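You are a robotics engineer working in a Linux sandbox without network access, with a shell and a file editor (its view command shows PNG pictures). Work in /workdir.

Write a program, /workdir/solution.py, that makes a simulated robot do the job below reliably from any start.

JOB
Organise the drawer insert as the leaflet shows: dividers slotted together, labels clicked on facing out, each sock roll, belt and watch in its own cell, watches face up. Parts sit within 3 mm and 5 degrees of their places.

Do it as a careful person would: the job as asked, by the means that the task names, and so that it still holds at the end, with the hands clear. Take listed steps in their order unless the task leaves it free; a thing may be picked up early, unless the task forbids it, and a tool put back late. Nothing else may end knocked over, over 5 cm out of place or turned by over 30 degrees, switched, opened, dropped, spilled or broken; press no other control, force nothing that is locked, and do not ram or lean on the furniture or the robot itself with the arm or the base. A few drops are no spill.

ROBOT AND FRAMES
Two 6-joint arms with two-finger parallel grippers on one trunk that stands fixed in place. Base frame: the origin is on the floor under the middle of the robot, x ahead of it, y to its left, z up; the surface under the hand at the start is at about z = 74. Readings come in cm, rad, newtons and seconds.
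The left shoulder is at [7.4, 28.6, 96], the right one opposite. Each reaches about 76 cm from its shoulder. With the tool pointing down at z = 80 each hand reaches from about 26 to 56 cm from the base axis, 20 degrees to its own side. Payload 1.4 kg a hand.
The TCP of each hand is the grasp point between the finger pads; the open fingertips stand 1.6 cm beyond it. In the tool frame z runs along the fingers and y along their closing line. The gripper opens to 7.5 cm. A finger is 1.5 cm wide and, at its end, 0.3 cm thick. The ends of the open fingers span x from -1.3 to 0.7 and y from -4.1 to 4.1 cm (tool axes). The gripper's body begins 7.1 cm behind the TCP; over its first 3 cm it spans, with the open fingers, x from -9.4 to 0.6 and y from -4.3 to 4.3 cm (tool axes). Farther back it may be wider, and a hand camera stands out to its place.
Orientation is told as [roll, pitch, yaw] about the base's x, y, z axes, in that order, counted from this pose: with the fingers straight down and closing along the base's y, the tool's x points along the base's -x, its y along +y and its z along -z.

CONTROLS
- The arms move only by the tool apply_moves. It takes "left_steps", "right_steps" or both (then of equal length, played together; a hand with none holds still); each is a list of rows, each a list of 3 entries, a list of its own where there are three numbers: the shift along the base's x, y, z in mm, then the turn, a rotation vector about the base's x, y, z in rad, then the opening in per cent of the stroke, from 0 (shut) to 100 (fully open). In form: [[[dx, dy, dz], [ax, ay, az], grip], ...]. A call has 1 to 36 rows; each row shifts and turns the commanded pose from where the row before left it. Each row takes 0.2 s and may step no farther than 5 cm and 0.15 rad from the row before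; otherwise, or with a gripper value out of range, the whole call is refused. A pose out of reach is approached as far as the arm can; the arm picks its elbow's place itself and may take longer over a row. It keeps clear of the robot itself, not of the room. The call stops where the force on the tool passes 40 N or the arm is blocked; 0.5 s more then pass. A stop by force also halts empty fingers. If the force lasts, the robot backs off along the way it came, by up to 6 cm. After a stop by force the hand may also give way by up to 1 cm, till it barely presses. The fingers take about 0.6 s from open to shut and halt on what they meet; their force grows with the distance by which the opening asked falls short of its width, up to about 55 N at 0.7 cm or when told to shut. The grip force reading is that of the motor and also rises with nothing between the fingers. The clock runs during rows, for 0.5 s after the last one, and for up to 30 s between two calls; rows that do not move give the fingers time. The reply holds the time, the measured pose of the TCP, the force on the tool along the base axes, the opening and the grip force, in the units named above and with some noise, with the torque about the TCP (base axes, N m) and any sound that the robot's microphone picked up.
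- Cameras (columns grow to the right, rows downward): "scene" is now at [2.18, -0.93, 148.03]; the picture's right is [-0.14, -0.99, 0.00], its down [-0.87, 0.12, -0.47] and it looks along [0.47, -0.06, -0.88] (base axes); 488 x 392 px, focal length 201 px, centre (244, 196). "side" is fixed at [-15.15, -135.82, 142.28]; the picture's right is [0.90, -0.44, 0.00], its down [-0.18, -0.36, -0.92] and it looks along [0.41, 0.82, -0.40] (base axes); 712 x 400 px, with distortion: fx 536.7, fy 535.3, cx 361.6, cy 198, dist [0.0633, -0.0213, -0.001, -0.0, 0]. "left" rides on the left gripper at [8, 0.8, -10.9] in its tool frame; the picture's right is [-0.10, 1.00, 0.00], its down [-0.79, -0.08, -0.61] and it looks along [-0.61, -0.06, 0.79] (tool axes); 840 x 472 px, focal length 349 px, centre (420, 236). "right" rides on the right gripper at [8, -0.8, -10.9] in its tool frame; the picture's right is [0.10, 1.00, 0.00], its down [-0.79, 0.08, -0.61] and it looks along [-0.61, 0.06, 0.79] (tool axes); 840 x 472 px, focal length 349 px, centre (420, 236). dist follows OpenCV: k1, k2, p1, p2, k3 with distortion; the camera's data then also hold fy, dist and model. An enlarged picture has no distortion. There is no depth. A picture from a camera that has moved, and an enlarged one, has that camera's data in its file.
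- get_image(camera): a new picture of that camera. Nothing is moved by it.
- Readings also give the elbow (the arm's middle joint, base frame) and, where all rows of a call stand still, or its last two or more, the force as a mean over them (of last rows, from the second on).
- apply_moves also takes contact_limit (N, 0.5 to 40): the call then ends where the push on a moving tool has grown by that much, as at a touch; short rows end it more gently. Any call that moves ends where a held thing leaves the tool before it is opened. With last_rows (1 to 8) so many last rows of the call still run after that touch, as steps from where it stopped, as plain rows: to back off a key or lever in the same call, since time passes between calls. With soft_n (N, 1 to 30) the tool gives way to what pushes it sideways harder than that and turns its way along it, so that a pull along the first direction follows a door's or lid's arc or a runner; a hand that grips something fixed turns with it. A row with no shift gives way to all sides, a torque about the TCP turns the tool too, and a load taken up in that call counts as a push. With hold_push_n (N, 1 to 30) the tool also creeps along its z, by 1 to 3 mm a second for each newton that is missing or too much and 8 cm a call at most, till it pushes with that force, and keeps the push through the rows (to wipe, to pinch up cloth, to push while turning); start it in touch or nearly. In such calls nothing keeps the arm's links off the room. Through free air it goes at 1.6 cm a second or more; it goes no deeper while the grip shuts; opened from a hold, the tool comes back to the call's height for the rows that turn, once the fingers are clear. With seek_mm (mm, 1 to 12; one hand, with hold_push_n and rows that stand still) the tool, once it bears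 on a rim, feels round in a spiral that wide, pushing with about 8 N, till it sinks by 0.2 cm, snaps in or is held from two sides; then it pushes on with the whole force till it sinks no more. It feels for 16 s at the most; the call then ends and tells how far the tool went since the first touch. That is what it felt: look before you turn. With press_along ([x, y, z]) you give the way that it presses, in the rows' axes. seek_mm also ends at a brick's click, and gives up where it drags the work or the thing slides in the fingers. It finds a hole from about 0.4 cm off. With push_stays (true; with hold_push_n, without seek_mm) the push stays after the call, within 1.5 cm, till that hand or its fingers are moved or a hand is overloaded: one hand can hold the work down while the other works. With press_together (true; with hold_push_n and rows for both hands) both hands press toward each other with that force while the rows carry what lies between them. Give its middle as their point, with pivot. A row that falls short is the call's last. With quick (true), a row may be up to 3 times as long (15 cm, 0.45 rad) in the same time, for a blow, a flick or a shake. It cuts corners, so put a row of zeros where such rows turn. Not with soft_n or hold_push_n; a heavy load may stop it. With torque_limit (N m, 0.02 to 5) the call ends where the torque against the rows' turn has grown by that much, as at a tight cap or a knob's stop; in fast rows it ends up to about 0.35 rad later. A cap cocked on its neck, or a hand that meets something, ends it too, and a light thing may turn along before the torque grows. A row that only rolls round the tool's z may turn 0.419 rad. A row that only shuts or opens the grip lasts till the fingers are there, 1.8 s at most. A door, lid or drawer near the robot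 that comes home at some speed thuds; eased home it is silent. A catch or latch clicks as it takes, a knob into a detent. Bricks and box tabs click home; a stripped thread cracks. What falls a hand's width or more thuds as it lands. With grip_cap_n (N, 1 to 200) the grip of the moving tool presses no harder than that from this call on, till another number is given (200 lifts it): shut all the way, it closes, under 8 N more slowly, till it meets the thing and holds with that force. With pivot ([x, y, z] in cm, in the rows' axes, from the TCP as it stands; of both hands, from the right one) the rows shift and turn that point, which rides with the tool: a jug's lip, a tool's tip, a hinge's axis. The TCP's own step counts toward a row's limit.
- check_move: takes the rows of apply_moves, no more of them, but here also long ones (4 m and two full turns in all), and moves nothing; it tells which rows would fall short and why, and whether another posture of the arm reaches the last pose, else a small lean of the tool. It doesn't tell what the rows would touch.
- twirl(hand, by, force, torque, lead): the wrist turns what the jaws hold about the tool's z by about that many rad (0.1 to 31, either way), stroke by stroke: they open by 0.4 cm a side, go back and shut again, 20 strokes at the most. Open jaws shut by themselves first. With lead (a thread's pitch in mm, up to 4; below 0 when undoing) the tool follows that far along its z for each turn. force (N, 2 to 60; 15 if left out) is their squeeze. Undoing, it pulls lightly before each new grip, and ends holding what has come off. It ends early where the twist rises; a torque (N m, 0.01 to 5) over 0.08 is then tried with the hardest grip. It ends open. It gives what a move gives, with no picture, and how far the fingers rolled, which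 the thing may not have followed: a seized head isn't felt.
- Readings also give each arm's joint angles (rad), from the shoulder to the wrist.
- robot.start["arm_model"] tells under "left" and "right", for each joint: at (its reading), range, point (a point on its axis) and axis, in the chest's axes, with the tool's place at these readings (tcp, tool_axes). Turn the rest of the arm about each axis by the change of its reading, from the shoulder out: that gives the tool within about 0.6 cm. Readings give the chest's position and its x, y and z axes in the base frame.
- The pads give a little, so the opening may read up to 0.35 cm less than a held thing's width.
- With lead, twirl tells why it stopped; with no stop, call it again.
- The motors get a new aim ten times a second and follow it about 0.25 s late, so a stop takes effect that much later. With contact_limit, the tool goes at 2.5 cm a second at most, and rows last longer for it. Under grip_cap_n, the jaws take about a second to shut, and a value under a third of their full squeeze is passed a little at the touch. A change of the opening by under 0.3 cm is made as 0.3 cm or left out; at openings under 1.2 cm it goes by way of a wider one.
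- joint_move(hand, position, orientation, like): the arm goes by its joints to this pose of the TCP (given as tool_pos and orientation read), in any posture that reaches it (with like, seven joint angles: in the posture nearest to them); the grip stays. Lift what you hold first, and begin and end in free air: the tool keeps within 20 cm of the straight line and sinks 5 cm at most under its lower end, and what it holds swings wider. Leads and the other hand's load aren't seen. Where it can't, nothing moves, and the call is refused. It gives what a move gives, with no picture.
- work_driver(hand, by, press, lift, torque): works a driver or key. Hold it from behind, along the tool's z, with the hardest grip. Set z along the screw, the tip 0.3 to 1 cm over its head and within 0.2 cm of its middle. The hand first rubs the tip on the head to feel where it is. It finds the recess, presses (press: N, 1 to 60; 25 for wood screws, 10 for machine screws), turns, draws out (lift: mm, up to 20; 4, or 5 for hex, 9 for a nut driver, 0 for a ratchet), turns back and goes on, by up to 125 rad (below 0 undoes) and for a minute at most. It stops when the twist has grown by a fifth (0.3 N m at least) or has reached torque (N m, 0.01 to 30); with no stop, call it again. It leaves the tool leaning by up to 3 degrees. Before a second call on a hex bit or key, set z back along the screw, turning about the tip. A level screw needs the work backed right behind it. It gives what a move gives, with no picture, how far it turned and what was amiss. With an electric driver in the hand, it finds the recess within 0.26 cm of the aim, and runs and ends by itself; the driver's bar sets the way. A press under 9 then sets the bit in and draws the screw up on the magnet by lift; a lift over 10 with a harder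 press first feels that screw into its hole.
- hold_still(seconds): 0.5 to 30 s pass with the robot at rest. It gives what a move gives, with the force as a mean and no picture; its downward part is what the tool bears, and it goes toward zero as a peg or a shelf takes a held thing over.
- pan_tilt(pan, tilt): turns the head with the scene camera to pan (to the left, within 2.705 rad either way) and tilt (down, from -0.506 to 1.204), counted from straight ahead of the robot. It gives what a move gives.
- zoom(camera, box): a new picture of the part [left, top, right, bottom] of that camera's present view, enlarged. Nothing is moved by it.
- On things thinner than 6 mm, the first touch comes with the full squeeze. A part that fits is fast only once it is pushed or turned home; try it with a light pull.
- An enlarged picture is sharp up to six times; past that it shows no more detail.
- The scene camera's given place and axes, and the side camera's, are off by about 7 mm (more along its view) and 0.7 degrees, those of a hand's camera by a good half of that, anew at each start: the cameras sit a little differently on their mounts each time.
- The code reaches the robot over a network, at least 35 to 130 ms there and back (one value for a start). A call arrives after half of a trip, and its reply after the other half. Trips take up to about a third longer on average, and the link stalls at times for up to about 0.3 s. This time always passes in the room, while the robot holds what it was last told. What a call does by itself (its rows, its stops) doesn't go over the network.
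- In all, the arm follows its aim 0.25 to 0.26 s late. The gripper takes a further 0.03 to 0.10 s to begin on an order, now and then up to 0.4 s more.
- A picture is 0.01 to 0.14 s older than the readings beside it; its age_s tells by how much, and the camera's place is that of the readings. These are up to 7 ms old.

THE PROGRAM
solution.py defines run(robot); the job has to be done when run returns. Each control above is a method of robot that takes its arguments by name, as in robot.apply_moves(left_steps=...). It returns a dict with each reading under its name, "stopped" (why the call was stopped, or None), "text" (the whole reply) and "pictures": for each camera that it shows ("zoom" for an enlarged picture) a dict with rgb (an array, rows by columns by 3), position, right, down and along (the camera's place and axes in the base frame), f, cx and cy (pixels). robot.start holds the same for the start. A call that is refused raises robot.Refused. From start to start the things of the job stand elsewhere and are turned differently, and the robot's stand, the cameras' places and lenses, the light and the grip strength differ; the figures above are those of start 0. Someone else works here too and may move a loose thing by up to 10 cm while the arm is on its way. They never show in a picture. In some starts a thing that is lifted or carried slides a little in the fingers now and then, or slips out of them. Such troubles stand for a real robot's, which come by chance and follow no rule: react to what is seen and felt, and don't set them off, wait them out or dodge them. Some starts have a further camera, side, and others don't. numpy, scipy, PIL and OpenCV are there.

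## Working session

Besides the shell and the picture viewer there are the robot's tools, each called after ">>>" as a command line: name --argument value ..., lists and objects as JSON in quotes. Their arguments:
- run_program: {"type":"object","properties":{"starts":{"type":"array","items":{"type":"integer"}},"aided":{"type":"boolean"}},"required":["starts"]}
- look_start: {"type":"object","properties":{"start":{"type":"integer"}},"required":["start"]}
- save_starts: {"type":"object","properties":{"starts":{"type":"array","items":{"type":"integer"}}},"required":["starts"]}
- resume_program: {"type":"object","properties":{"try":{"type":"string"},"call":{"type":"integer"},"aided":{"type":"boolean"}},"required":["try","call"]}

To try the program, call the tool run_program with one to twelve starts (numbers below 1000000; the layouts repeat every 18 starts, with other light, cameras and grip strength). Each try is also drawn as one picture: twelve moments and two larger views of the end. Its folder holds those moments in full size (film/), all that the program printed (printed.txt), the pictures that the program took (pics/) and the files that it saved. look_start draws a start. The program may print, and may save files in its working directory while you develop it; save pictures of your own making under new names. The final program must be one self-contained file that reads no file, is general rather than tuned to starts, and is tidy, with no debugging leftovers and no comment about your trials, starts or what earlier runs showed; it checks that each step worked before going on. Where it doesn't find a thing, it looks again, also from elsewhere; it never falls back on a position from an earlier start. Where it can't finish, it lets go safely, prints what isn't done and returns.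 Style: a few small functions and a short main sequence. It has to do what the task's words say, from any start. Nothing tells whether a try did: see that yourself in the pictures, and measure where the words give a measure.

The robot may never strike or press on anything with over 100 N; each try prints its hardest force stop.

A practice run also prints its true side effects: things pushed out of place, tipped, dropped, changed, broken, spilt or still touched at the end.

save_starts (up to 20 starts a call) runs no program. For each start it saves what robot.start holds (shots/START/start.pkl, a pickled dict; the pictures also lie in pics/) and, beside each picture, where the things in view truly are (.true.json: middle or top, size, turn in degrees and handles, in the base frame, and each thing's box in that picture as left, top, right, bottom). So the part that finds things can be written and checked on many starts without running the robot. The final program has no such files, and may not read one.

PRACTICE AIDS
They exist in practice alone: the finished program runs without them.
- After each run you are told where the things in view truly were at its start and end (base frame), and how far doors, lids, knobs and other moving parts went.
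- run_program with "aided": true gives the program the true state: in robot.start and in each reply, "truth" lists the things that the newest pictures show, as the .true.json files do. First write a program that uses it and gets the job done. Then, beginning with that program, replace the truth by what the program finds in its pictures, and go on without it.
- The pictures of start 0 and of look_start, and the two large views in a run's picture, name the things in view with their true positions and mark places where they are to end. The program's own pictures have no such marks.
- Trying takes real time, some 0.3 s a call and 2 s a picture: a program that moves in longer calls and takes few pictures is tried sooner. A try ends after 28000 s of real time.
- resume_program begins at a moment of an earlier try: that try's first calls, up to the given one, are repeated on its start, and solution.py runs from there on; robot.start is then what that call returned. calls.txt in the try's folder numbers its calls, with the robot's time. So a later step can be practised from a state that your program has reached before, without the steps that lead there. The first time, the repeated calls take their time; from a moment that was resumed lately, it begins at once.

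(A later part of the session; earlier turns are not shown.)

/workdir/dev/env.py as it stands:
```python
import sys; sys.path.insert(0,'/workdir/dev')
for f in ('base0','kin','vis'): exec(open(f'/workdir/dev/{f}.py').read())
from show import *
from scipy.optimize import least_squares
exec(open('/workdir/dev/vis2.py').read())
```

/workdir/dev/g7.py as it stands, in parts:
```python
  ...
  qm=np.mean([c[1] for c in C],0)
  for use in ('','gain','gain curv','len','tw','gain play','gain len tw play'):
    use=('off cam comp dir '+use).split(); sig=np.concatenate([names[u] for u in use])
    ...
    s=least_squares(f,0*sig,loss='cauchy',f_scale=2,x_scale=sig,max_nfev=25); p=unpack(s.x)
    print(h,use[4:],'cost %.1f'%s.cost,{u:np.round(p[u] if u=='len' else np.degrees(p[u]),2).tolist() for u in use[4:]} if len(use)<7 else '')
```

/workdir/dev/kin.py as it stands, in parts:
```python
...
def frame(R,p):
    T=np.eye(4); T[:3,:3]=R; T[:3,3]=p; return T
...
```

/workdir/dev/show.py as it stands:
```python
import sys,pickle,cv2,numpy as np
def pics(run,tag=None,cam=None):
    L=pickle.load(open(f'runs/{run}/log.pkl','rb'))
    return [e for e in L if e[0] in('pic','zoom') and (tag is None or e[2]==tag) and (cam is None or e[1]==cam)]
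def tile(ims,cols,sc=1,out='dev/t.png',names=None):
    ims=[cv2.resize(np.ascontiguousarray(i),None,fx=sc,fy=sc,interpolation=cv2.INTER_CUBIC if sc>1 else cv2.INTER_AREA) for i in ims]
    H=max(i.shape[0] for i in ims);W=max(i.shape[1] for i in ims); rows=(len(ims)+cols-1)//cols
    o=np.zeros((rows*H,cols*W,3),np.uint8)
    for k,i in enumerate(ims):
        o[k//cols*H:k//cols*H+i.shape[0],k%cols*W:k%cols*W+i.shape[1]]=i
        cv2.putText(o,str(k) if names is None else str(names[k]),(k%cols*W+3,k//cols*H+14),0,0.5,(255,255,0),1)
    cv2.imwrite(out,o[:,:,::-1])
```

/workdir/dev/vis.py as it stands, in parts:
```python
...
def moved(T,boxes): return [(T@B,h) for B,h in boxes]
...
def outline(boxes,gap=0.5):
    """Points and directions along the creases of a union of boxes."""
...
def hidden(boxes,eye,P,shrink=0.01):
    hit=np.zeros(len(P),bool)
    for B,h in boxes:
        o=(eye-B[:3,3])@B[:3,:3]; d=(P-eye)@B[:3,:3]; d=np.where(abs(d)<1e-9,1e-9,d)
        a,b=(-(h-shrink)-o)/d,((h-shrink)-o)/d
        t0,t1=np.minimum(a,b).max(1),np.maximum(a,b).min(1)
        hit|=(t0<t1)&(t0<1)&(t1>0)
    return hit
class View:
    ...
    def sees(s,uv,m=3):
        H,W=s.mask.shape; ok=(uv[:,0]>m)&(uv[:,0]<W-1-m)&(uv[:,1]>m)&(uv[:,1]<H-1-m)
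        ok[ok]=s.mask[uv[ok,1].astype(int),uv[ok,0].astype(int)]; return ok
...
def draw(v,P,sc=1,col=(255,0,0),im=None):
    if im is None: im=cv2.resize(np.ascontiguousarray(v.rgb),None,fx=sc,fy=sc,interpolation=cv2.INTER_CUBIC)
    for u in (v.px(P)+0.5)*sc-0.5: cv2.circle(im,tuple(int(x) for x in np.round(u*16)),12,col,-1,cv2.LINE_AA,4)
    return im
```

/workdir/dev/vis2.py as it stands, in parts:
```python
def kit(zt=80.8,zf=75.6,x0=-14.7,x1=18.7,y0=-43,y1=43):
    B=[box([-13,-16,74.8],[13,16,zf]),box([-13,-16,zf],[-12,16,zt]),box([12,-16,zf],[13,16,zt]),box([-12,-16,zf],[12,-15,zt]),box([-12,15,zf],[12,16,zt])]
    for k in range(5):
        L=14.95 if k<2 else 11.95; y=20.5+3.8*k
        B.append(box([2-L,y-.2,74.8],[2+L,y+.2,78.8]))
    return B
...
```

```bash
cd /workdir; python3 - <<'E'
t=open('dev/g7.py').read()
t=t.replace("for use in ('','gain','gain curv','len','tw','gain play','gain len tw play'):","for use in ('len tw','gain len tw play'):")
t=t.replace("print(h,use[4:],'cost %.1f'%s.cost,{u:np.round(p[u] if u=='len' else np.degrees(p[u]),2).tolist() for u in use[4:]} if len(use)<7 else '')","print(h,'cost %.1f'%s.cost,{u:np.round(p[u] if u in('len','cam') else np.degrees(p[u]),2).tolist() for u in use}); print(np.round(np.linalg.norm(s.fun[:6*len(O)].reshape(-1,6),axis=1),1))")
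open('dev/g7.py','w').write(t)
E
python3 dev/g7.py; cat > dev/g4.py <<'E'
exec(open('dev/env.py').read())
out=[o for o in pickle.load(open('dev/fit8.pkl','rb')) if o[0]=='right' and o[4]>.85]
K=frame(np.eye(3),[35.5,6,0]); B=moved(K,kit()); P,D=outline(B); ims=[]
for k in (8,9,13,6):
    o=out[k]; v=View(o[1][3],o[2]); v.mask=o[3]; ok=v.sees(v.px(P))&~hidden(B,v.T[:3,3],P); ims.append(draw(v,P[ok]))
tile(ims,2,0.8)
E
python3 dev/g4.py
```

```text
left cost 46.2 {'off': [0.46, 0.28, 0.72, 2.3, -1.08, 1.29], 'cam': [-0.11, -0.4, -0.28, 0.01, 0.01, 0.0], 'comp': [0.0, 0.04, -0.07, 0.52, 0.66, 0.16], 'dir': [-0.15, -0.05, -0.0, -0.11, -0.06, -0.03], 'len': [1.11, 0.07, -0.22, 0.01, -0.01, -0.23, -0.01, -0.01, 0.03, -0.01, -0.01, 0.03, -0.02, -0.01, 0.02, -0.02, 0.04, -0.01], 'tw': [0.2, -1.14, 0.02, 0.21, 0.01, 0.02, 0.03, 0.03, 0.04, -0.04, 0.08, -0.19, -0.04, 0.07, 0.13, -0.04, -0.03, 0.05]}
[ 0.8  1.5  1.2  0.6  0.8  1.5  1.   0.8  0.6  1.2  0.9  0.6  1.   1.3  1.2  0.8  2.3  1.2  1.5  2.8 11.6  2.1  1.1  1.   1.5  5.6]
left cost 45.3 {'off': [0.46, 0.12, 0.97, 2.29, -1.1, 1.31], 'cam': [-0.11, -0.4, -0.27, 0.01, 0.01, 0.0], 'comp': [-0.0, 0.07, -0.13, 0.52, 0.27, 0.01], 'dir': [-0.16, -0.04, 0.0, -0.11, -0.06, -0.02], 'gain': [0.03, -0.24, -0.03, 0.06, -0.31, -0.01], 'len': [1.12, 0.06, -0.23, 0.02, -0.01, -0.24, -0.02, -0.01, 0.04, -0.01, -0.01, 0.02, -0.03, -0.01, 0.05, -0.03, 0.03, -0.01], 'tw': [0.19, -1.14, 0.02, 0.2, 0.0, 0.02, 0.05, 0.04, 0.04, -0.03, 0.08, -0.19, -0.04, 0.07, 0.11, -0.04, -0.02, 0.05], 'play': [-0.0, 0.0, 0.04, 0.02, 0.01, 0.04]}
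[ 0.6  1.5  1.1  0.7  0.8  1.3  1.   0.8  0.5  1.3  0.9  0.6  1.   1.2  1.1  0.9  2.   1.1  1.2  2.7 11.8  2.2  1.1  1.2  1.6  5.5]
right cost 84.8 {'off': [0.54, -0.37, 2.73, -0.45, -0.72, 2.8], 'cam': [0.03, 0.59, 0.88, 0.0, -0.0, -0.0], 'comp': [-0.0, 0.07, -0.37, 0.97, 0.54, 0.16], 'dir': [-0.19, 0.05, 0.05, -0.05, -0.05, -0.09], 'len': [-0.17, 0.46, -0.06, -0.08, -0.12, -0.06, -0.06, -0.12, -0.28, -0.03, -0.13, -0.08, 0.2, -0.13, 0.09, 0.2, 0.07, -0.05], 'tw': [0.26, -0.93, 0.02, -0.1, -0.01, 0.04, 0.08, 0.09, -0.09, 0.18, -0.02, 0.12, -0.03, 0.07, 0.07, -0.03, -0.08, 0.09]}
[ 0.7  1.5  3.   5.5  1.3  0.5  3.1  6.2  8.6 13.   3.   1.1  3.3 13.5  0.9]
right cost 84.0 {'off': [0.54, 0.1, 1.83, -0.7, -0.77, 2.86], 'cam': [0.05, 0.48, 1.0, 0.0, -0.0, -0.0], 'comp': [-0.0, 0.05, -0.21, 0.49, 0.46, -0.02], 'dir': [-0.14, -0.01, -0.01, -0.06, -0.01, -0.06], 'gain': [-0.1, -0.15, -0.12, 0.02, -0.11, -0.06], 'len': [-0.19, 0.35, 0.0, -0.05, -0.12, 0.0, -0.04, -0.12, -0.05, 0.01, -0.12, -0.06, 0.11, -0.12, 0.01, 0.11, 0.06, -0.06], 'tw': [0.42, -1.0, 0.02, -0.11, 0.0, 0.04, 0.06, 0.07, -0.04, 0.19, -0.03, 0.1, -0.03, 0.02, -0.0, -0.03, 0.13, 0.09], 'play': [-0.0, 0.0, 0.07, 0.08, 0.05, -0.08]}
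[ 0.6  1.2  1.7  8.5  1.6  0.7  4.9  5.3  9.5 13.9  3.5  1.   1.9 15.2  1. ]
```

View /workdir/dev/t.png

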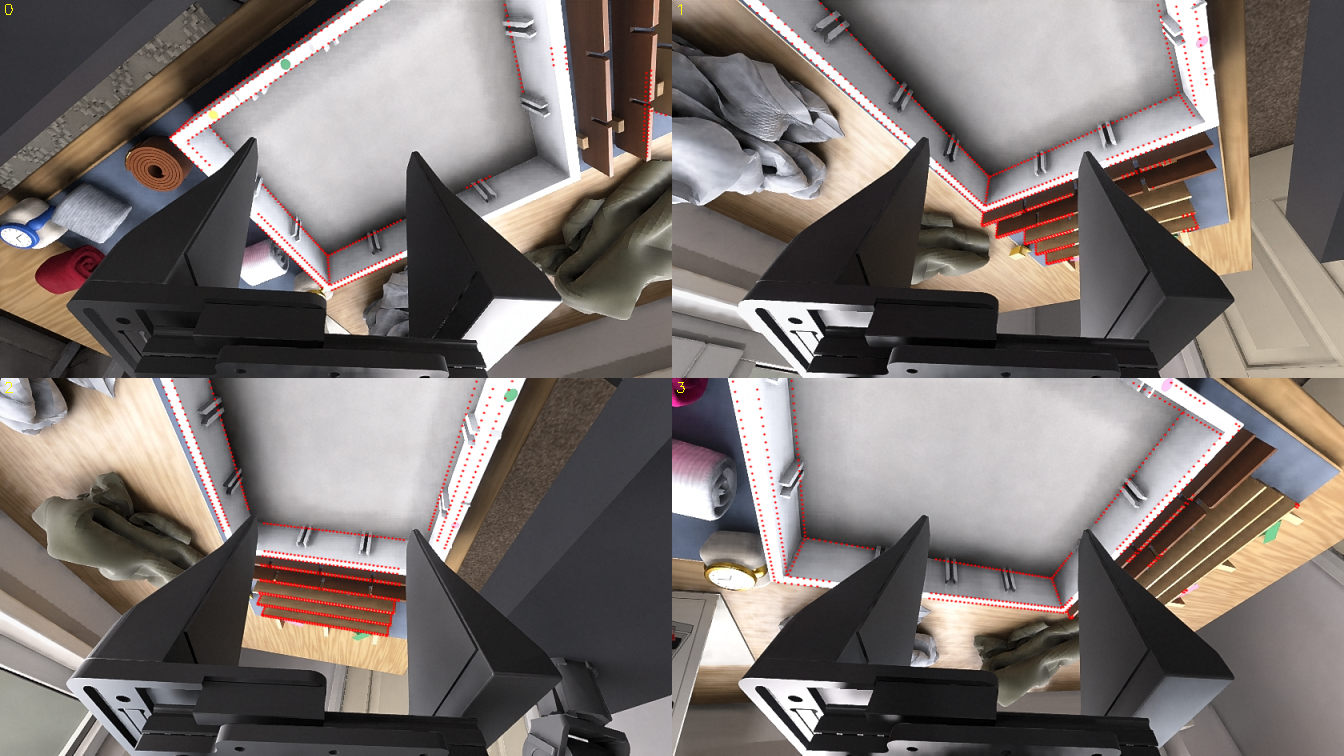

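```bash
cd /workdir; ls; ls dev runs; cat dev/base0.py dev/kin.py
```

```text
dev
pics
runs
shots
solution.py
start0
dev:
base0.py
e1.py
e2.py
e3.py
env.py
fit8.pkl
fit8b.pkl
fit8c.pkl
g1.py
g2.py
g3.py
g4.py
g5.py
g6.py
g7.py
k1.py
kin.py
lab.py
m0.png
m1.png
m2.png
mont.py
sceneT8.pkl
show.py
t.png
t2.png
tile.py
truth.py
vis.py
vis2.py

runs:
002_start5
003_start5
004_start0
004_start1
004_start2
004_start3
004_start4
004_start5
004_start6
004_start7
004_start8
005_start10
005_start11
005_start12
005_start13
005_start14
005_start15
005_start16
005_start17
005_start9
006_start8
import numpy as np, pickle, cv2, time
from scipy.spatial.transform import Rotation as Rot
np.set_printoptions(precision=3,suppress=True,linewidth=170)
DOWN=np.diag([-1.,1,-1])
def pose(r,h):
    T=np.eye(4); T[:3,:3]=Rot.from_euler('xyz',r[h+'_orientation']).as_matrix()@DOWN; T[:3,3]=r[h+'_tool_pos']; return T
def mk(p,yaw=0,pitch=0,roll=0):
    T=np.eye(4); T[:3,:3]=Rot.from_euler('xyz',np.radians([roll,pitch,yaw])).as_matrix()@DOWN; T[:3,3]=p; return T
def rows(A,B,grip,step=3.,turn=0.12):
    d=B[:3,3]-A[:3,3]; w=Rot.from_matrix(B[:3,:3]@A[:3,:3].T).as_rotvec()
    n=int(max(1,np.ceil(np.linalg.norm(d)/step),np.ceil(np.linalg.norm(w)/turn)))
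    return [[list(map(float,d*10/n)),list(map(float,w/n)),grip]]*n
def proj(p,X):
    d=np.array(X)-p['position']; z=d@p['along']
    return p['cx']+p['f']*(d@p['right'])/z, p['cy']+p['f']*(d@p['down'])/z
def zoom_at(robot,cam,p,X,k):
    u,v=proj(p,X); H,W=p['rgb'].shape[:2]; w,h=W/k/2,H/k/2
    u=np.clip(u,w,W-w); v=np.clip(v,h,H-h)
    r=robot.zoom(camera=cam,box=[float(u-w),float(v-h),float(u+w),float(v+h)]); return r
def show(r,h,tag=''):
    print(tag,'t',r['time'],'p',r[h+'_tool_pos'],'o',r[h+'_orientation'],'F',r[h+'_wrist_force'],'w',r[h+'_width'],'q',r[h+'_joint angles'],r['stopped'] or '',[v for k,v in r.items() if 'reach' in k] or '')
SIDE={'left':30.,'right':-30.}
QLO=np.array([-2.5,-1.5,0.3,-1.5,-1.5,-2.03]); QHI=np.array([2.5,2.0,3.0,1.51,1.5,2.03])
def rx(a): c,s=np.cos(a),np.sin(a); return np.array([[1,0,0],[0,c,-s],[0,s,c]])
def ry(a): c,s=np.cos(a),np.sin(a); return np.array([[c,0,s],[0,1,0],[-s,0,c]])
def rz(a): c,s=np.cos(a),np.sin(a); return np.array([[c,-s,0],[s,c,0],[0,0,1]])
def frame(R,p):
    T=np.eye(4); T[:3,:3]=R; T[:3,3]=p; return T
def inv(T): return frame(T[:3,:3].T,-T[:3,:3].T@T[:3,3])
def chain(h,q):
    R=rz(q[0]); p=np.array([6,SIDE[h],96.]); pts=[p]; axs=[np.array([0,0,1.])]
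    p=p+R@[2,0,0]; pts.append(p); axs.append(R[:,1])
    R=R@ry(q[1]); p=p+R@[0,0,26.4]; pts.append(p); axs.append(R[:,1])
    R=R@ry(q[2]-np.pi/2); p=p+R@[24.5,0,6.0]; pts.append(p); axs.append(R[:,1])
    R=R@ry(q[3]-np.pi/2); p=p+R@[0,0,-7.4]; pts.append(p); axs.append(R[:,0])
    R=R@rx(q[4]); pts.append(p); axs.append(R[:,2])
    R=R@rz(q[5]); p=p+R@[-4.4,0,-16.63]
    return frame(R@DOWN,p),np.array(pts),np.array(axs)
def fk(h,q): return chain(h,q)[0]
def ik(h,T,check=True):
    R=T[:3,:3]@DOWN; w=T[:3,3]-R@[-4.4,0,-16.63]-[6,SIDE[h],96.]
    q0=np.arctan2(w[1],w[0]); M=rz(-q0)@R
    th=np.arctan2(M[0,2],M[2,2]); a=-np.arcsin(np.clip(M[1,2],-1,1)); b=np.arctan2(M[1,0],M[1,1])
    r=np.hypot(w[0],w[1])-2+7.4*np.sin(th); z=w[2]+7.4*np.cos(th)
    l1,l2=26.4,np.hypot(24.5,6.); c=(r*r+z*z-l1*l1-l2*l2)/(2*l1*l2)
    if abs(c)>1: return None
    e=np.arccos(c); q1=np.arctan2(r,z)-np.arctan2(l2*np.sin(e),l1+l2*np.cos(e)); q2=e+np.arctan2(6.,24.5)
    q=np.array([q0,q1,q2,np.pi+th-q1-q2,a,b])
    return q if not check or (np.all(q>=QLO) and np.all(q<=QHI)) else None
def readq(r,h):
    q=np.array(r[h+'_joint angles'])[[0,1,3,4,5,6]]; q[4]-=np.pi/2
    return q*([-1,1,1,1,1,1] if h=='left' else [1,1,1,1,-1,-1])
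def step(A,B,grip):
    return [list(map(float,(B[:3,3]-A[:3,3])*10)),list(map(float,Rot.from_matrix(B[:3,:3]@A[:3,:3].T).as_rotvec())),float(grip)]
class Rig:
    def __init__(s,robot):
        s.robot=robot; s.r=robot.start; s.cmd={h:pose(s.r,h) for h in SIDE}; s.grip={h:100 for h in SIDE}; s.log=[]
    def play(s,h,Ts,**kw):
        for i in range(0,len(Ts),36):
            rows=[]
            for T in Ts[i:i+36]: rows.append(step(s.cmd[h],T,s.grip[h])); s.cmd[h]=T
            s.r=s.robot.apply_moves(**{h+'_steps':rows},**kw)
            s.log.append(('move',h,s.cmd[h].copy(),{k:v for k,v in s.r.items() if k!='pictures'}))
            if s.r['stopped'] or any('reach' in k for k in s.r): print('STOP',s.r['stopped'],[v for k,v in s.r.items() if 'reach' in k])
    def go(s,h,T,**kw):
        a=ik(h,s.cmd[h],False); b=ik(h,T)
        if b is None: print('no ik',h,T[:3,3]); return False
        n=1
        while True:
            Ts=[fk(h,a+(b-a)*k/n) for k in range(n+1)]
            st=[step(A,B,0) for A,B in zip(Ts,Ts[1:])]
            if max(np.linalg.norm(x[0]) for x in st)<35 and max(np.linalg.norm(x[1]) for x in st)<0.13: break
            n+=1
        s.play(h,Ts[1:]+[Ts[-1]]*2,**kw); return True
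    def pic(s,cam,tag=''):
        p=s.robot.get_image(camera=cam)['pictures'][cam]; s.log.append(('pic',cam,tag,p,{k:v for k,v in s.r.items() if k!='pictures'},dict(s.cmd))); return p
    def zoom(s,cam,p,X,k,tag=''):
        z=zoom_at(s.robot,cam,p,X,k)['pictures']['zoom']; s.log.append(('zoom',cam,tag,z,{k:v for k,v in s.r.items() if k!='pictures'},dict(s.cmd))); return z
    def park(s,h):
        g=1 if h=='left' else -1
        s.go(h,mk([13,55*g,100],70*g))
    def save(s): pickle.dump(s.log,open('log.pkl','wb'))
```

```bash
cd /workdir; cat dev/vis.py dev/vis2.py dev/env.py dev/show.py dev/e3.py
```

```text
def box(lo,hi,T=None):
    lo,hi=np.array(lo,float),np.array(hi,float); B=frame(np.eye(3),(lo+hi)/2)
    return (B if T is None else T@B, abs(hi-lo)/2)
def moved(T,boxes): return [(T@B,h) for B,h in boxes]
def apply(T,P): return np.asarray(P)@T[:3,:3].T+T[:3,3]
def inside(boxes,P,grow=0.):
    hit=np.zeros(P.shape[:-1],bool)
    for B,h in boxes: hit|=(abs((P-B[:3,3])@B[:3,:3])<h+grow).all(-1)
    return hit
def outline(boxes,gap=0.5):
    """Points and directions along the creases of a union of boxes."""
    P,D,S=[],[],[]
    for B,h in boxes:
        for a in range(3):
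            b,c=(a+1)%3,(a+2)%3; n=max(1,int(2*h[a]/gap)); t=((np.arange(n)+.5)/n*2-1)*h[a]
            for sb in (-1,1):
                for sc in (-1,1):
                    p=np.zeros((n,3)); p[:,a]=t; p[:,b]=sb*h[b]; p[:,c]=sc*h[c]; p=apply(B,p)
                    full=sum(inside(boxes,p+0.02*(i*B[:3,b]+j*B[:3,c])).astype(int) for i in (-1,1) for j in (-1,1))
                    p=p[full%2==1]; P.append(p); D.append(np.tile(B[:3,a],(len(p),1)))
    P,D=np.vstack(P),np.vstack(D)
    return P,D
def hidden(boxes,eye,P,shrink=0.01):
    hit=np.zeros(len(P),bool)
    for B,h in boxes:
        o=(eye-B[:3,3])@B[:3,:3]; d=(P-eye)@B[:3,:3]; d=np.where(abs(d)<1e-9,1e-9,d)
        a,b=(-(h-shrink)-o)/d,((h-shrink)-o)/d
        t0,t1=np.minimum(a,b).max(1),np.maximum(a,b).min(1)
        hit|=(t0<t1)&(t0<1)&(t1>0)
    return hit
class View:
    def __init__(s,p,T=None):
        s.given=frame(np.column_stack([p['right'],p['down'],p['along']]),p['position'])
        s.given[:3,:3]=Rot.from_matrix(s.given[:3,:3]).as_matrix()
        s.T=s.given.copy() if T is None else T
        s.f,s.c,s.rgb=p['f'],np.array([p['cx'],p['cy']])-0.5,p['rgb']
        s.img=cv2.GaussianBlur(s.rgb.astype(np.float32),(0,0),0.7); s.mask=np.ones(s.rgb.shape[:2],bool)
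    def px(s,P,T=None):
        T=s.T if T is None else T; Q=(np.asarray(P)-T[:3,3])@T[:3,:3]
        return s.c+s.f*Q[...,:2]/np.maximum(Q[...,2:],0.5)
    def ray(s,uv): 
        uv=np.asarray(uv,float); return np.concatenate([(uv-s.c)/s.f,np.ones(uv.shape[:-1]+(1,))],-1)@s.T[:3,:3].T
    def on(s,uv,z):
        d=s.ray(uv); return s.T[:3,3]+d*(z-s.T[2,3])/d[...,2:]
    def sees(s,uv,m=3):
        H,W=s.mask.shape; ok=(uv[:,0]>m)&(uv[:,0]<W-1-m)&(uv[:,1]>m)&(uv[:,1]<H-1-m)
        ok[ok]=s.mask[uv[ok,1].astype(int),uv[ok,0].astype(int)]; return ok
def sample(img,uv):
    uv=uv.astype(np.float32); sh=uv.shape[:-1]; n=int(np.prod(sh)); pad=-n%256
    m=np.vstack([uv.reshape(-1,2),np.zeros((pad,2),np.float32)]).reshape(-1,256,2)
    return cv2.remap(img,m,None,cv2.INTER_LINEAR,borderMode=cv2.BORDER_REPLICATE).reshape(n+pad,-1)[:n].reshape(sh+(-1,))
def find_edges(v,P,D,reach):
    uv=v.px(P); t=v.px(P+0.01*D)-uv; t/=np.linalg.norm(t,axis=1,keepdims=True)+1e-9; n=t[:,::-1]*[1,-1]
    o=np.arange(-reach-1.5,reach+1.6,0.5)
    prof=sample(v.img,uv[:,None,None]+o[None,:,None,None]*n[:,None,None]+np.array([-1.5,0,1.5])[None,None,:,None]*t[:,None,None]).mean(2)
    g=np.linalg.norm(prof[:,2:]-prof[:,:-2],axis=2); o=o[1:-1]
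    peak=(g[:,1:-1]>=g[:,:-2])&(g[:,1:-1]>g[:,2:])
    score=peak*np.minimum(g[:,1:-1],30)*np.exp(-0.5*(o[1:-1]/(0.6*reach))**2)
    k=score.argmax(1)+1; i=np.arange(len(P)); a,b,c=g[i,k-1],g[i,k],g[i,k+1]
    off=o[k]+0.25*np.clip((a-c)/np.minimum(a-2*b+c,-1e-6),-1,1)
    w=np.clip((b-4)/16,0,1)*(score.max(1)>0)
    return uv+off[:,None]*n,n,w
def twist(x): return frame(Rot.from_rotvec(x[3:6]).as_matrix(),x[:3])
def draw(v,P,sc=1,col=(255,0,0),im=None):
    if im is None: im=cv2.resize(np.ascontiguousarray(v.rgb),None,fx=sc,fy=sc,interpolation=cv2.INTER_CUBIC)
    for u in (v.px(P)+0.5)*sc-0.5: cv2.circle(im,tuple(int(x) for x in np.round(u*16)),12,col,-1,cv2.LINE_AA,4)
    return im
def kit(zt=80.8,zf=75.6,x0=-14.7,x1=18.7,y0=-43,y1=43):
    B=[box([-13,-16,74.8],[13,16,zf]),box([-13,-16,zf],[-12,16,zt]),box([12,-16,zf],[13,16,zt]),box([-12,-16,zf],[12,-15,zt]),box([-12,15,zf],[12,16,zt])]
    for k in range(5):
        L=14.95 if k<2 else 11.95; y=20.5+3.8*k
        B.append(box([2-L,y-.2,74.8],[2+L,y+.2,78.8]))
    return B
def coarse(v,P,D,span=0.13,roll=0.12):
    g=cv2.GaussianBlur(np.sqrt(v.rgb.astype(np.float32))*16,(0,0),2.5)
    gx,gy=[cv2.Sobel(g,cv2.CV_32F,i,1-i)/8 for i in (1,0)]
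    J=np.dstack([(gx*gx).sum(2),(gx*gy).sum(2),(gy*gy).sum(2)])*v.mask[...,None]; J[[0,-1]]=0; J[:,[0,-1]]=0
    uv=v.px(P); t=v.px(P+0.01*D)-uv; t/=np.linalg.norm(t,axis=1,keepdims=True)+1e-9
    W=np.column_stack([t[:,1]**2-t[:,0]**2,-4*t[:,0]*t[:,1],t[:,0]**2-t[:,1]**2])
    Q=(P-v.T[:3,3])@v.T[:3,:3]; best=np.zeros(3)
    for half,stp in (((span,span,roll),(0.013,0.013,0.02)),((0.013,0.013,0.02),(0.004,0.004,0.006))):
        G=best+np.stack(np.meshgrid(*[np.arange(-h,h+1e-6,s) for h,s in zip(half,stp)]),-1).reshape(-1,3)
        q=Q@Rot.from_rotvec(G).as_matrix(); u=v.c+v.f*q[...,:2]/np.maximum(q[...,2:],.5)
        s=np.sqrt(np.clip((sample(J,u)*W).sum(-1),0,100)).sum(1); best=G[s.argmax()]
    v.T=v.T@twist(np.r_[0,0,0,best])
def fit(v,B,P,D,reaches=(8,5,3,2)):
    for reach in reaches:
        ok=v.sees(v.px(P))&~hidden(B,v.T[:3,3],P); p,d=P[ok],D[ok]
        e,n,w=find_edges(v,p,d,reach); T0=v.T
        f=lambda x:((v.px(p,T0@twist(x))-e)*n).sum(1)*w
        s=least_squares(f,np.zeros(6),loss='cauchy',f_scale=reach/5); v.T=T0@twist(s.x)
    return p,(abs(s.fun)<0.7)[w>.5].mean(),np.median(abs(s.fun[w>.5]))
def rim_points(n=72):
    P=[]
    for a,(u,w) in enumerate(((12.5,15.5),(15.5,12.5))):
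        for s in (-1,1):
            for t in np.linspace(-w,w,n//4):
                p=np.array([[s*(u+o),t,80.8] for o in (0,0.9,-0.9)]); P.append(p[:,[1,0,2]] if a else p)
    return np.array(P)
def anneal(score,sig,n=1500,rounds=7,keep=0.04,rng=np.random.default_rng(0)):
    X=rng.normal(size=(4*n,len(sig)))*sig
    for k in range(rounds):
        s=score(X)-0.3*((X/sig)**2).sum(1); o=np.argsort(-s)[:int(n*keep)]; E=X[o]
        if k==rounds-1: return E[0],s[o[0]]
        a,b=E[rng.integers(len(E),size=(2,n))]
        X=np.vstack([E,E[rng.integers(len(E),size=n)]+0.4*(a-b)*rng.random((n,1))+rng.normal(size=(n,len(sig)))*sig*0.25*0.65**k])
def find_rim(v,R,sig):
    w=cv2.GaussianBlur(v.rgb.min(2).astype(np.float32),(0,0),1.2); w=np.where(v.mask,w,np.nan); w[[0,-1]]=np.nan; w[:,[0,-1]]=np.nan
    Q=(R-v.T[:3,3])@v.T[:3,:3]; Q=Q[(Q[:,:,2]>4).all(1)]; c=np.array([0,0,np.median(Q[:,0,2])]); Q=Q.astype(np.float32)
    top=np.nanpercentile(w,99)
    def poses(X):
        Rm=Rot.from_rotvec(X[:,3:]+np.cross(X[:,:3],c)/(c@c)*-1*-1*0+np.column_stack([X[:,1],-X[:,0],0*X[:,0]])/c[2]).as_matrix(); return Rm
    def score(X):
        q=(Q.reshape(-1,3)[None]-X[:,None,:3].astype(np.float32))@poses(X).astype(np.float32)
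        I=sample(w,v.c+v.f*q[...,:2]/np.maximum(q[...,2:],.5)).reshape(len(X),-1,3)
        s=np.clip((I[...,0]-I[...,1])/50,-1,1)+np.clip((I[...,0]-I[...,2])/25,-1,1)+np.clip((I[...,0]/top-0.7)/0.2,-1,1)
        return np.nan_to_num(s,nan=1.0).sum(1)
    x,s=anneal(score,sig); v.T=v.T@frame(poses(x[None])[0],x[:3]); return s
import sys; sys.path.insert(0,'/workdir/dev')
for f in ('base0','kin','vis'): exec(open(f'/workdir/dev/{f}.py').read())
from show import *
from scipy.optimize import least_squares
exec(open('/workdir/dev/vis2.py').read())
import sys,pickle,cv2,numpy as np
def pics(run,tag=None,cam=None):
    L=pickle.load(open(f'runs/{run}/log.pkl','rb'))
    return [e for e in L if e[0] in('pic','zoom') and (tag is None or e[2]==tag) and (cam is None or e[1]==cam)]
def tile(ims,cols,sc=1,out='dev/t.png',names=None):
    ims=[cv2.resize(np.ascontiguousarray(i),None,fx=sc,fy=sc,interpolation=cv2.INTER_CUBIC if sc>1 else cv2.INTER_AREA) for i in ims]
    H=max(i.shape[0] for i in ims);W=max(i.shape[1] for i in ims); rows=(len(ims)+cols-1)//cols
    o=np.zeros((rows*H,cols*W,3),np.uint8)
    for k,i in enumerate(ims):
        o[k//cols*H:k//cols*H+i.shape[0],k%cols*W:k%cols*W+i.shape[1]]=i
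        cv2.putText(o,str(k) if names is None else str(names[k]),(k%cols*W+3,k//cols*H+14),0,0.5,(255,255,0),1)
    cv2.imwrite(out,o[:,:,::-1])
def run(robot):
    R=Rig(robot); r=robot.start
    for h in SIDE: print(ik(h,pose(r,h),False)-readq(r,h))
    ins=[t for t in r['truth'] if t['name']=='drawer insert'][0]['centre']; c=np.array([ins[0],ins[1],0])
    R.park('left'); R.park('right'); R.r=robot.pan_tilt(pan=0.05,tilt=1.0)
    p=R.pic('scene'); R.zoom('scene',p,c+[0,0,78],4.5,'insert')
    for X in ([-13,8,81],[-13,-8,81],[13,8,79],[13,-8,79],[-7,25,77],[11,25,77]): R.zoom('scene',p,c+X,7)
    rng=np.random.default_rng(1)
    for h,g in (('left',1),('right',-1)):
        R.go(h,mk([30,30*g,99])); n=0
        while n<16:
            yaw=rng.uniform(-100,40)*g; T=mk(c+[rng.uniform(-8,6),rng.uniform(-6,8)*g,rng.uniform(89,98)],yaw,rng.uniform(-25,15),rng.uniform(-15,15))
            T[:3,3]+=T[:3,0]*[6,6,0]
            if ik(h,T) is None: continue
            R.go(h,T); R.pic(h,'cal'); n+=1
        if h=='left':
            R.go(h,mk(c+[0,20,96]))
            for P,yaw,pit in (([-6,38,86],0,0),([2,40,84],0,0),([10,40,84],0,0),([6,44,84],-60,0),([-4,44,84],-70,0),([0,22,88],-80,0),([-6,22,88],0,0)):
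                if R.go(h,mk(c+P,yaw,pit)): R.pic(h,'lab')
            R.go(h,mk(c+[0,20,96]))
            for P,yaw,pit in (([-13,-2,85],0,0),([-10,0,85],-90,0),([4,2,84],0,0),([0,-8,84],-90,0)):
                if R.go(h,mk(c+P+[0,0,4],yaw,pit)): R.go(h,mk(c+P,yaw,pit)); R.pic(h,'rib');R.go(h,mk(c+P+[0,0,4],yaw,pit))
        R.go(h,mk([30,30*g,99])); R.park(h)
    R.save()
```

```bash
cd /workdir; cat dev/g7.py; cat dev/truth.py; python3 -c "
import json
print(json.dumps(json.load(open('shots/0/pics/000_scene.true.json')),indent=0)[:3500])" 2>&1 | tr '\n' ' '; ls shots/0 shots/0/pics runs/004_start0 runs/004_start0/pics
```

```text
exec(open('dev/g3.py').read().split('for h in SIDE:')[0])
def chain2(h,q,g):
    T=frame(np.eye(3),[6,SIDE[h],96.]); Z=np.zeros(3)
    for k,(d,R) in enumerate((([0,0,0],rz(q[0])),([2,0,0],ry(q[1])),([0,0,26.4],ry(q[2]-np.pi/2)),([24.5,0,6.],ry(q[3]-np.pi/2)),([0,0,-7.4],rx(q[4])),([0,0,0],rz(q[5])))):
        T=T@frame(np.eye(3),d)@twist(g[6*k:6*k+6])@frame(R,Z)
    return T@frame(DOWN,[-4.4,0,-16.63])
names=dict(off=[.05]*6,cam=[.5]*3+[.005]*3,comp=[.02]*6,play=[.01]*6,dir=[.01]*6,gain=[.02]*6,curv=[.02]*6,len=[.3]*18,tw=[.01]*18)
for h in SIDE:
  O=[o for o in out if o[0]==h and o[4]>0.85]; C=[]
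  for o in O:
    Tr=pose(o[1][4],h); q=ik(h,Tr,False); S=info(o); W=np.linalg.cholesky(np.linalg.inv(S+np.diag([.03**2]*3+[.001**2]*3))).T
    C.append((Tr,q,lever(h,q),lastdir(h,o[1]),View(o[1][3]).given,W,np.sqrt(np.diag(S))))
  qm=np.mean([c[1] for c in C],0)
  for use in ('len tw','gain len tw play'):
    use=('off cam comp dir '+use).split(); sig=np.concatenate([names[u] for u in use])
    def unpack(x):
        p={k:np.zeros(len(v)) for k,v in names.items()}; i=0
        for u in use: p[u]=x[i:i+len(names[u])]; i+=len(names[u])
        return p
    def f(x,raw=False):
        r=[]; p=unpack(x); g=np.hstack([p['len'].reshape(6,3),p['tw'].reshape(6,3)]).ravel(); cam=twist(p['cam'])
        for o,c in zip(O,C):
            Tr,q,tau,dr,given=c[:5]
            M=chain2(h,q+p['off']+p['comp']*tau+p['play']*np.tanh(tau/.05)+p['dir']*dr+p['gain']*(q-qm)+p['curv']*(q-qm)**2,g)@inv(Tr)@given@cam
            d=inv(o[2])@M; R=d[:3,:3]; d=np.r_[d[:3,3],(R[2,1]-R[1,2])/2,(R[0,2]-R[2,0])/2,(R[1,0]-R[0,1])/2]; r+=list(d if raw else c[5]@d)
        return np.r_[r,x/sig]
    s=least_squares(f,0*sig,loss='cauchy',f_scale=2,x_scale=sig,max_nfev=25); p=unpack(s.x)
    print(h,'cost %.1f'%s.cost,{u:np.round(p[u] if u in('len','cam') else np.degrees(p[u]),2).tolist() for u in use}); print(np.round(np.linalg.norm(s.fun[:6*len(O)].reshape(-1,6),axis=1),1))
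import json,glob,pickle,sys
for s in range(18):
    seen={}
    for f in glob.glob(f'shots/{s}/pics/*.true.json'):
        for t in json.load(open(f))['things']:
            seen[(t['name'],tuple(t['centre']))]=t
    d=pickle.load(open(f'shots/{s}/start.pkl','rb'))
    print('==',s,list(d['pictures']),d['left_tool_pos'],d['right_tool_pos'],d['head pan, tilt'],d['chest position'])
    for k in sorted(seen):
        t=seen[k]; print('  ',t['name'],t['centre'],t['size'],t['yaw'],t['tilt'],t['foot_top_z'],{a:b for a,b in t.items() if a not in('name','centre','size','yaw','tilt','foot_top_z','box')} or '')
{ "time_s": 0.0, "things": [ { "name": "drawer insert", "centre": [ 35.5, -4.0, 78.0 ], "size": [ 32.0, 26.0, 6.4 ], "yaw": -90.0, "tilt": 0, "foot_top_z": [ 74.8, 81.2 ], "box": [ 196, 170, 289, 247 ] }, { "name": "long divider", "centre": [ 37.5, 16.5, 76.8 ], "size": [ 29.9, 0.4, 4.0 ], "yaw": 0.0, "tilt": 0, "foot_top_z": [ 74.8, 78.8 ], "box": [ 184, 202, 188, 248 ] }, { "name": "long divider", "centre": [ 37.5, 20.3, 76.8 ], "size": [ 29.9, 0.4, 4.0 ], "yaw": 0.0, "tilt": 0, "foot_top_z": [ 74.8, 78.8 ], "box": [ 173, 176, 179, 250 ] }, { "name": "short divider", "centre": [ 37.5, 24.1, 76.8 ], "size": [ 23.9, 0.4, 4.0 ], "yaw": 0.0, "tilt": 0, "foot_top_z": [ 74.8, 78.8 ], "box": [ 162, 183, 170, 243 ] }, { "name": "short divider", "centre": [ 37.5, 27.9, 76.8 ], "size": [ 23.9, 0.4, 4.0 ], "yaw": 0.0, "tilt": 0, "foot_top_z": [ 74.8, 78.8 ], "box": [ 151, 184, 161, 244 ] }, { "name": "short divider", "centre": [ 37.5, 31.7, 76.8 ], "size": [ 23.9, 0.4, 4.0 ], "yaw": 0.0, "tilt": 0, "foot_top_z": [ 74.8, 78.8 ], "box": [ 140, 185, 152, 245 ] }, { "name": "sock roll", "centre": [ 41.9, -26.0, 77.2 ], "size": [ 5.6, 4.9, 4.7 ], "yaw": -96.0, "tilt": 0, "foot_top_z": [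 74.8, 79.5 ], "box": [ 283, 180, 298, 193 ] }, { "name": "sock roll", "centre": [ 24.5, -34.8, 77.2 ], "size": [ 5.6, 4.9, 4.7 ], "yaw": -90.0, "tilt": 0, "foot_top_z": [ 74.8, 79.5 ], "box": [ 315, 216, 335, 231 ] }, { "name": "sock roll", "centre": [ 41.9, -43.6, 77.2 ], "size": [ 5.6, 4.9, 4.8 ], "yaw": -84.0, "tilt": 0, "foot_top_z": [ 74.8, 79.6 ], "box": [ 323, 175, 341, 189 ] }, { "name": "sock roll", "centre": [ 33.2, -26.0, 77.2 ], "size": [ 5.6, 4.9, 4.8 ], "yaw": -96.0, "tilt": 0, "foot_top_z": [ 74.8, 79.6 ], "box": [ 287, 199, 304, 212 ] }, { "name": "sock roll", "centre": [ 50.6, -30.6, 77.2 ], "size": [ 5.6, 4.9, 4.7 ], "yaw": 127.0, "tilt": 0, "foot_top_z": [ 74.8, 79.5 ], "box": [ 288, 160, 304, 177 ] }, { "name": "sock roll", "centre": [ 33.8, -45.8, 77.2 ], "size": [ 5.6, 4.9, 4.7 ], "yaw": -98.0, "tilt": 0, "foot_top_z": [ 74.8, 79.5 ], "box": [ 334, 192, 354, 205 ] }, { "name": "coiled belt", "centre": [ 50.6, -43.6, 76.3 ], "size": [ 5.7, 5.7, 3.0 ], "yaw": -90.0, "tilt": 0, "foot_top_z": [ 74.8, 77.8 ], "box": [ 319, 160, 332, 173 ] }, { "name": "coiled belt", "centre": [ 24.5, -26.0, 76.3 ], "size": [ 5.7, 5.7, 3.0 ], "yaw": 20.0, "tilt": 0, "foot_top_z": [ 74.8, 77.8 ], "box": [ 293, 220, 309, 236 ] }, { "name": "coiled belt", "centre": [ 33.2, -34.8, 76.3 ], "size": [ 5.7, 5.7, 3.0 ], "yaw": 130.0, "tilt": 0, "foot_top_z": [ 74.8, 77.8 ], "box": [ 309, 196, 325, 212 ] }, { "name": "padded watch", "centre": [ 53.0, -53.6, 76.2 ], "size": [ 5.2, 4.4, 4.4 ], "yaw": 159.0, "tilt": 0, "foot_top_z": [ 74.0, 78.4 ] } ] } runs/004_start0:
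calls.txt
film
film.png
pics
printed.txt
solution.py

runs/004_start0/pics:
000_left.json
000_left.png
000_right.json
000_right.png
000_scene.json
000_scene.png
000_side.json
000_side.png
005_scene.json
005_scene.png
006_zoom.json
006_zoom.png
007_zoom.json
007_zoom.png
008_zoom.json
008_zoom.png
009_zoom.json
009_zoom.png
010_zoom.json
010_zoom.png
011_zoom.json
011_zoom.png

shots/0:
pics
start.pkl

shots/0/pics:
000_left.json
000_left.png
000_left.true.json
000_right.json
000_right.png
000_right.true.json
000_scene.json
000_scene.png
000_scene.true.json
000_side.json
000_side.png
000_side.true.json
```

View /workdir/start0/pics/000_scene.png

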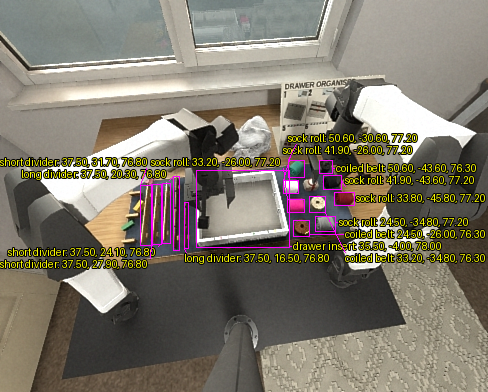

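```bash
cd /workdir; cat > dev/t1.py <<'E'
exec(open('dev/env.py').read())
P=pics('006_start8','lab'); print(len(P))
tile([p[3]['rgb'] for p in P[:6]],2)
import glob
ims=[]
for s in range(18):
    f=glob.glob(f'runs/00[45]_start{s}/pics/011_zoom.png')[0]; ims.append(cv2.imread(f)[:,:,::-1])
print(ims[0].shape)
tile(ims,6,0.66,'dev/t2.png')
E
python3 dev/t1.py
```

```text
7
(392, 488, 3)
```

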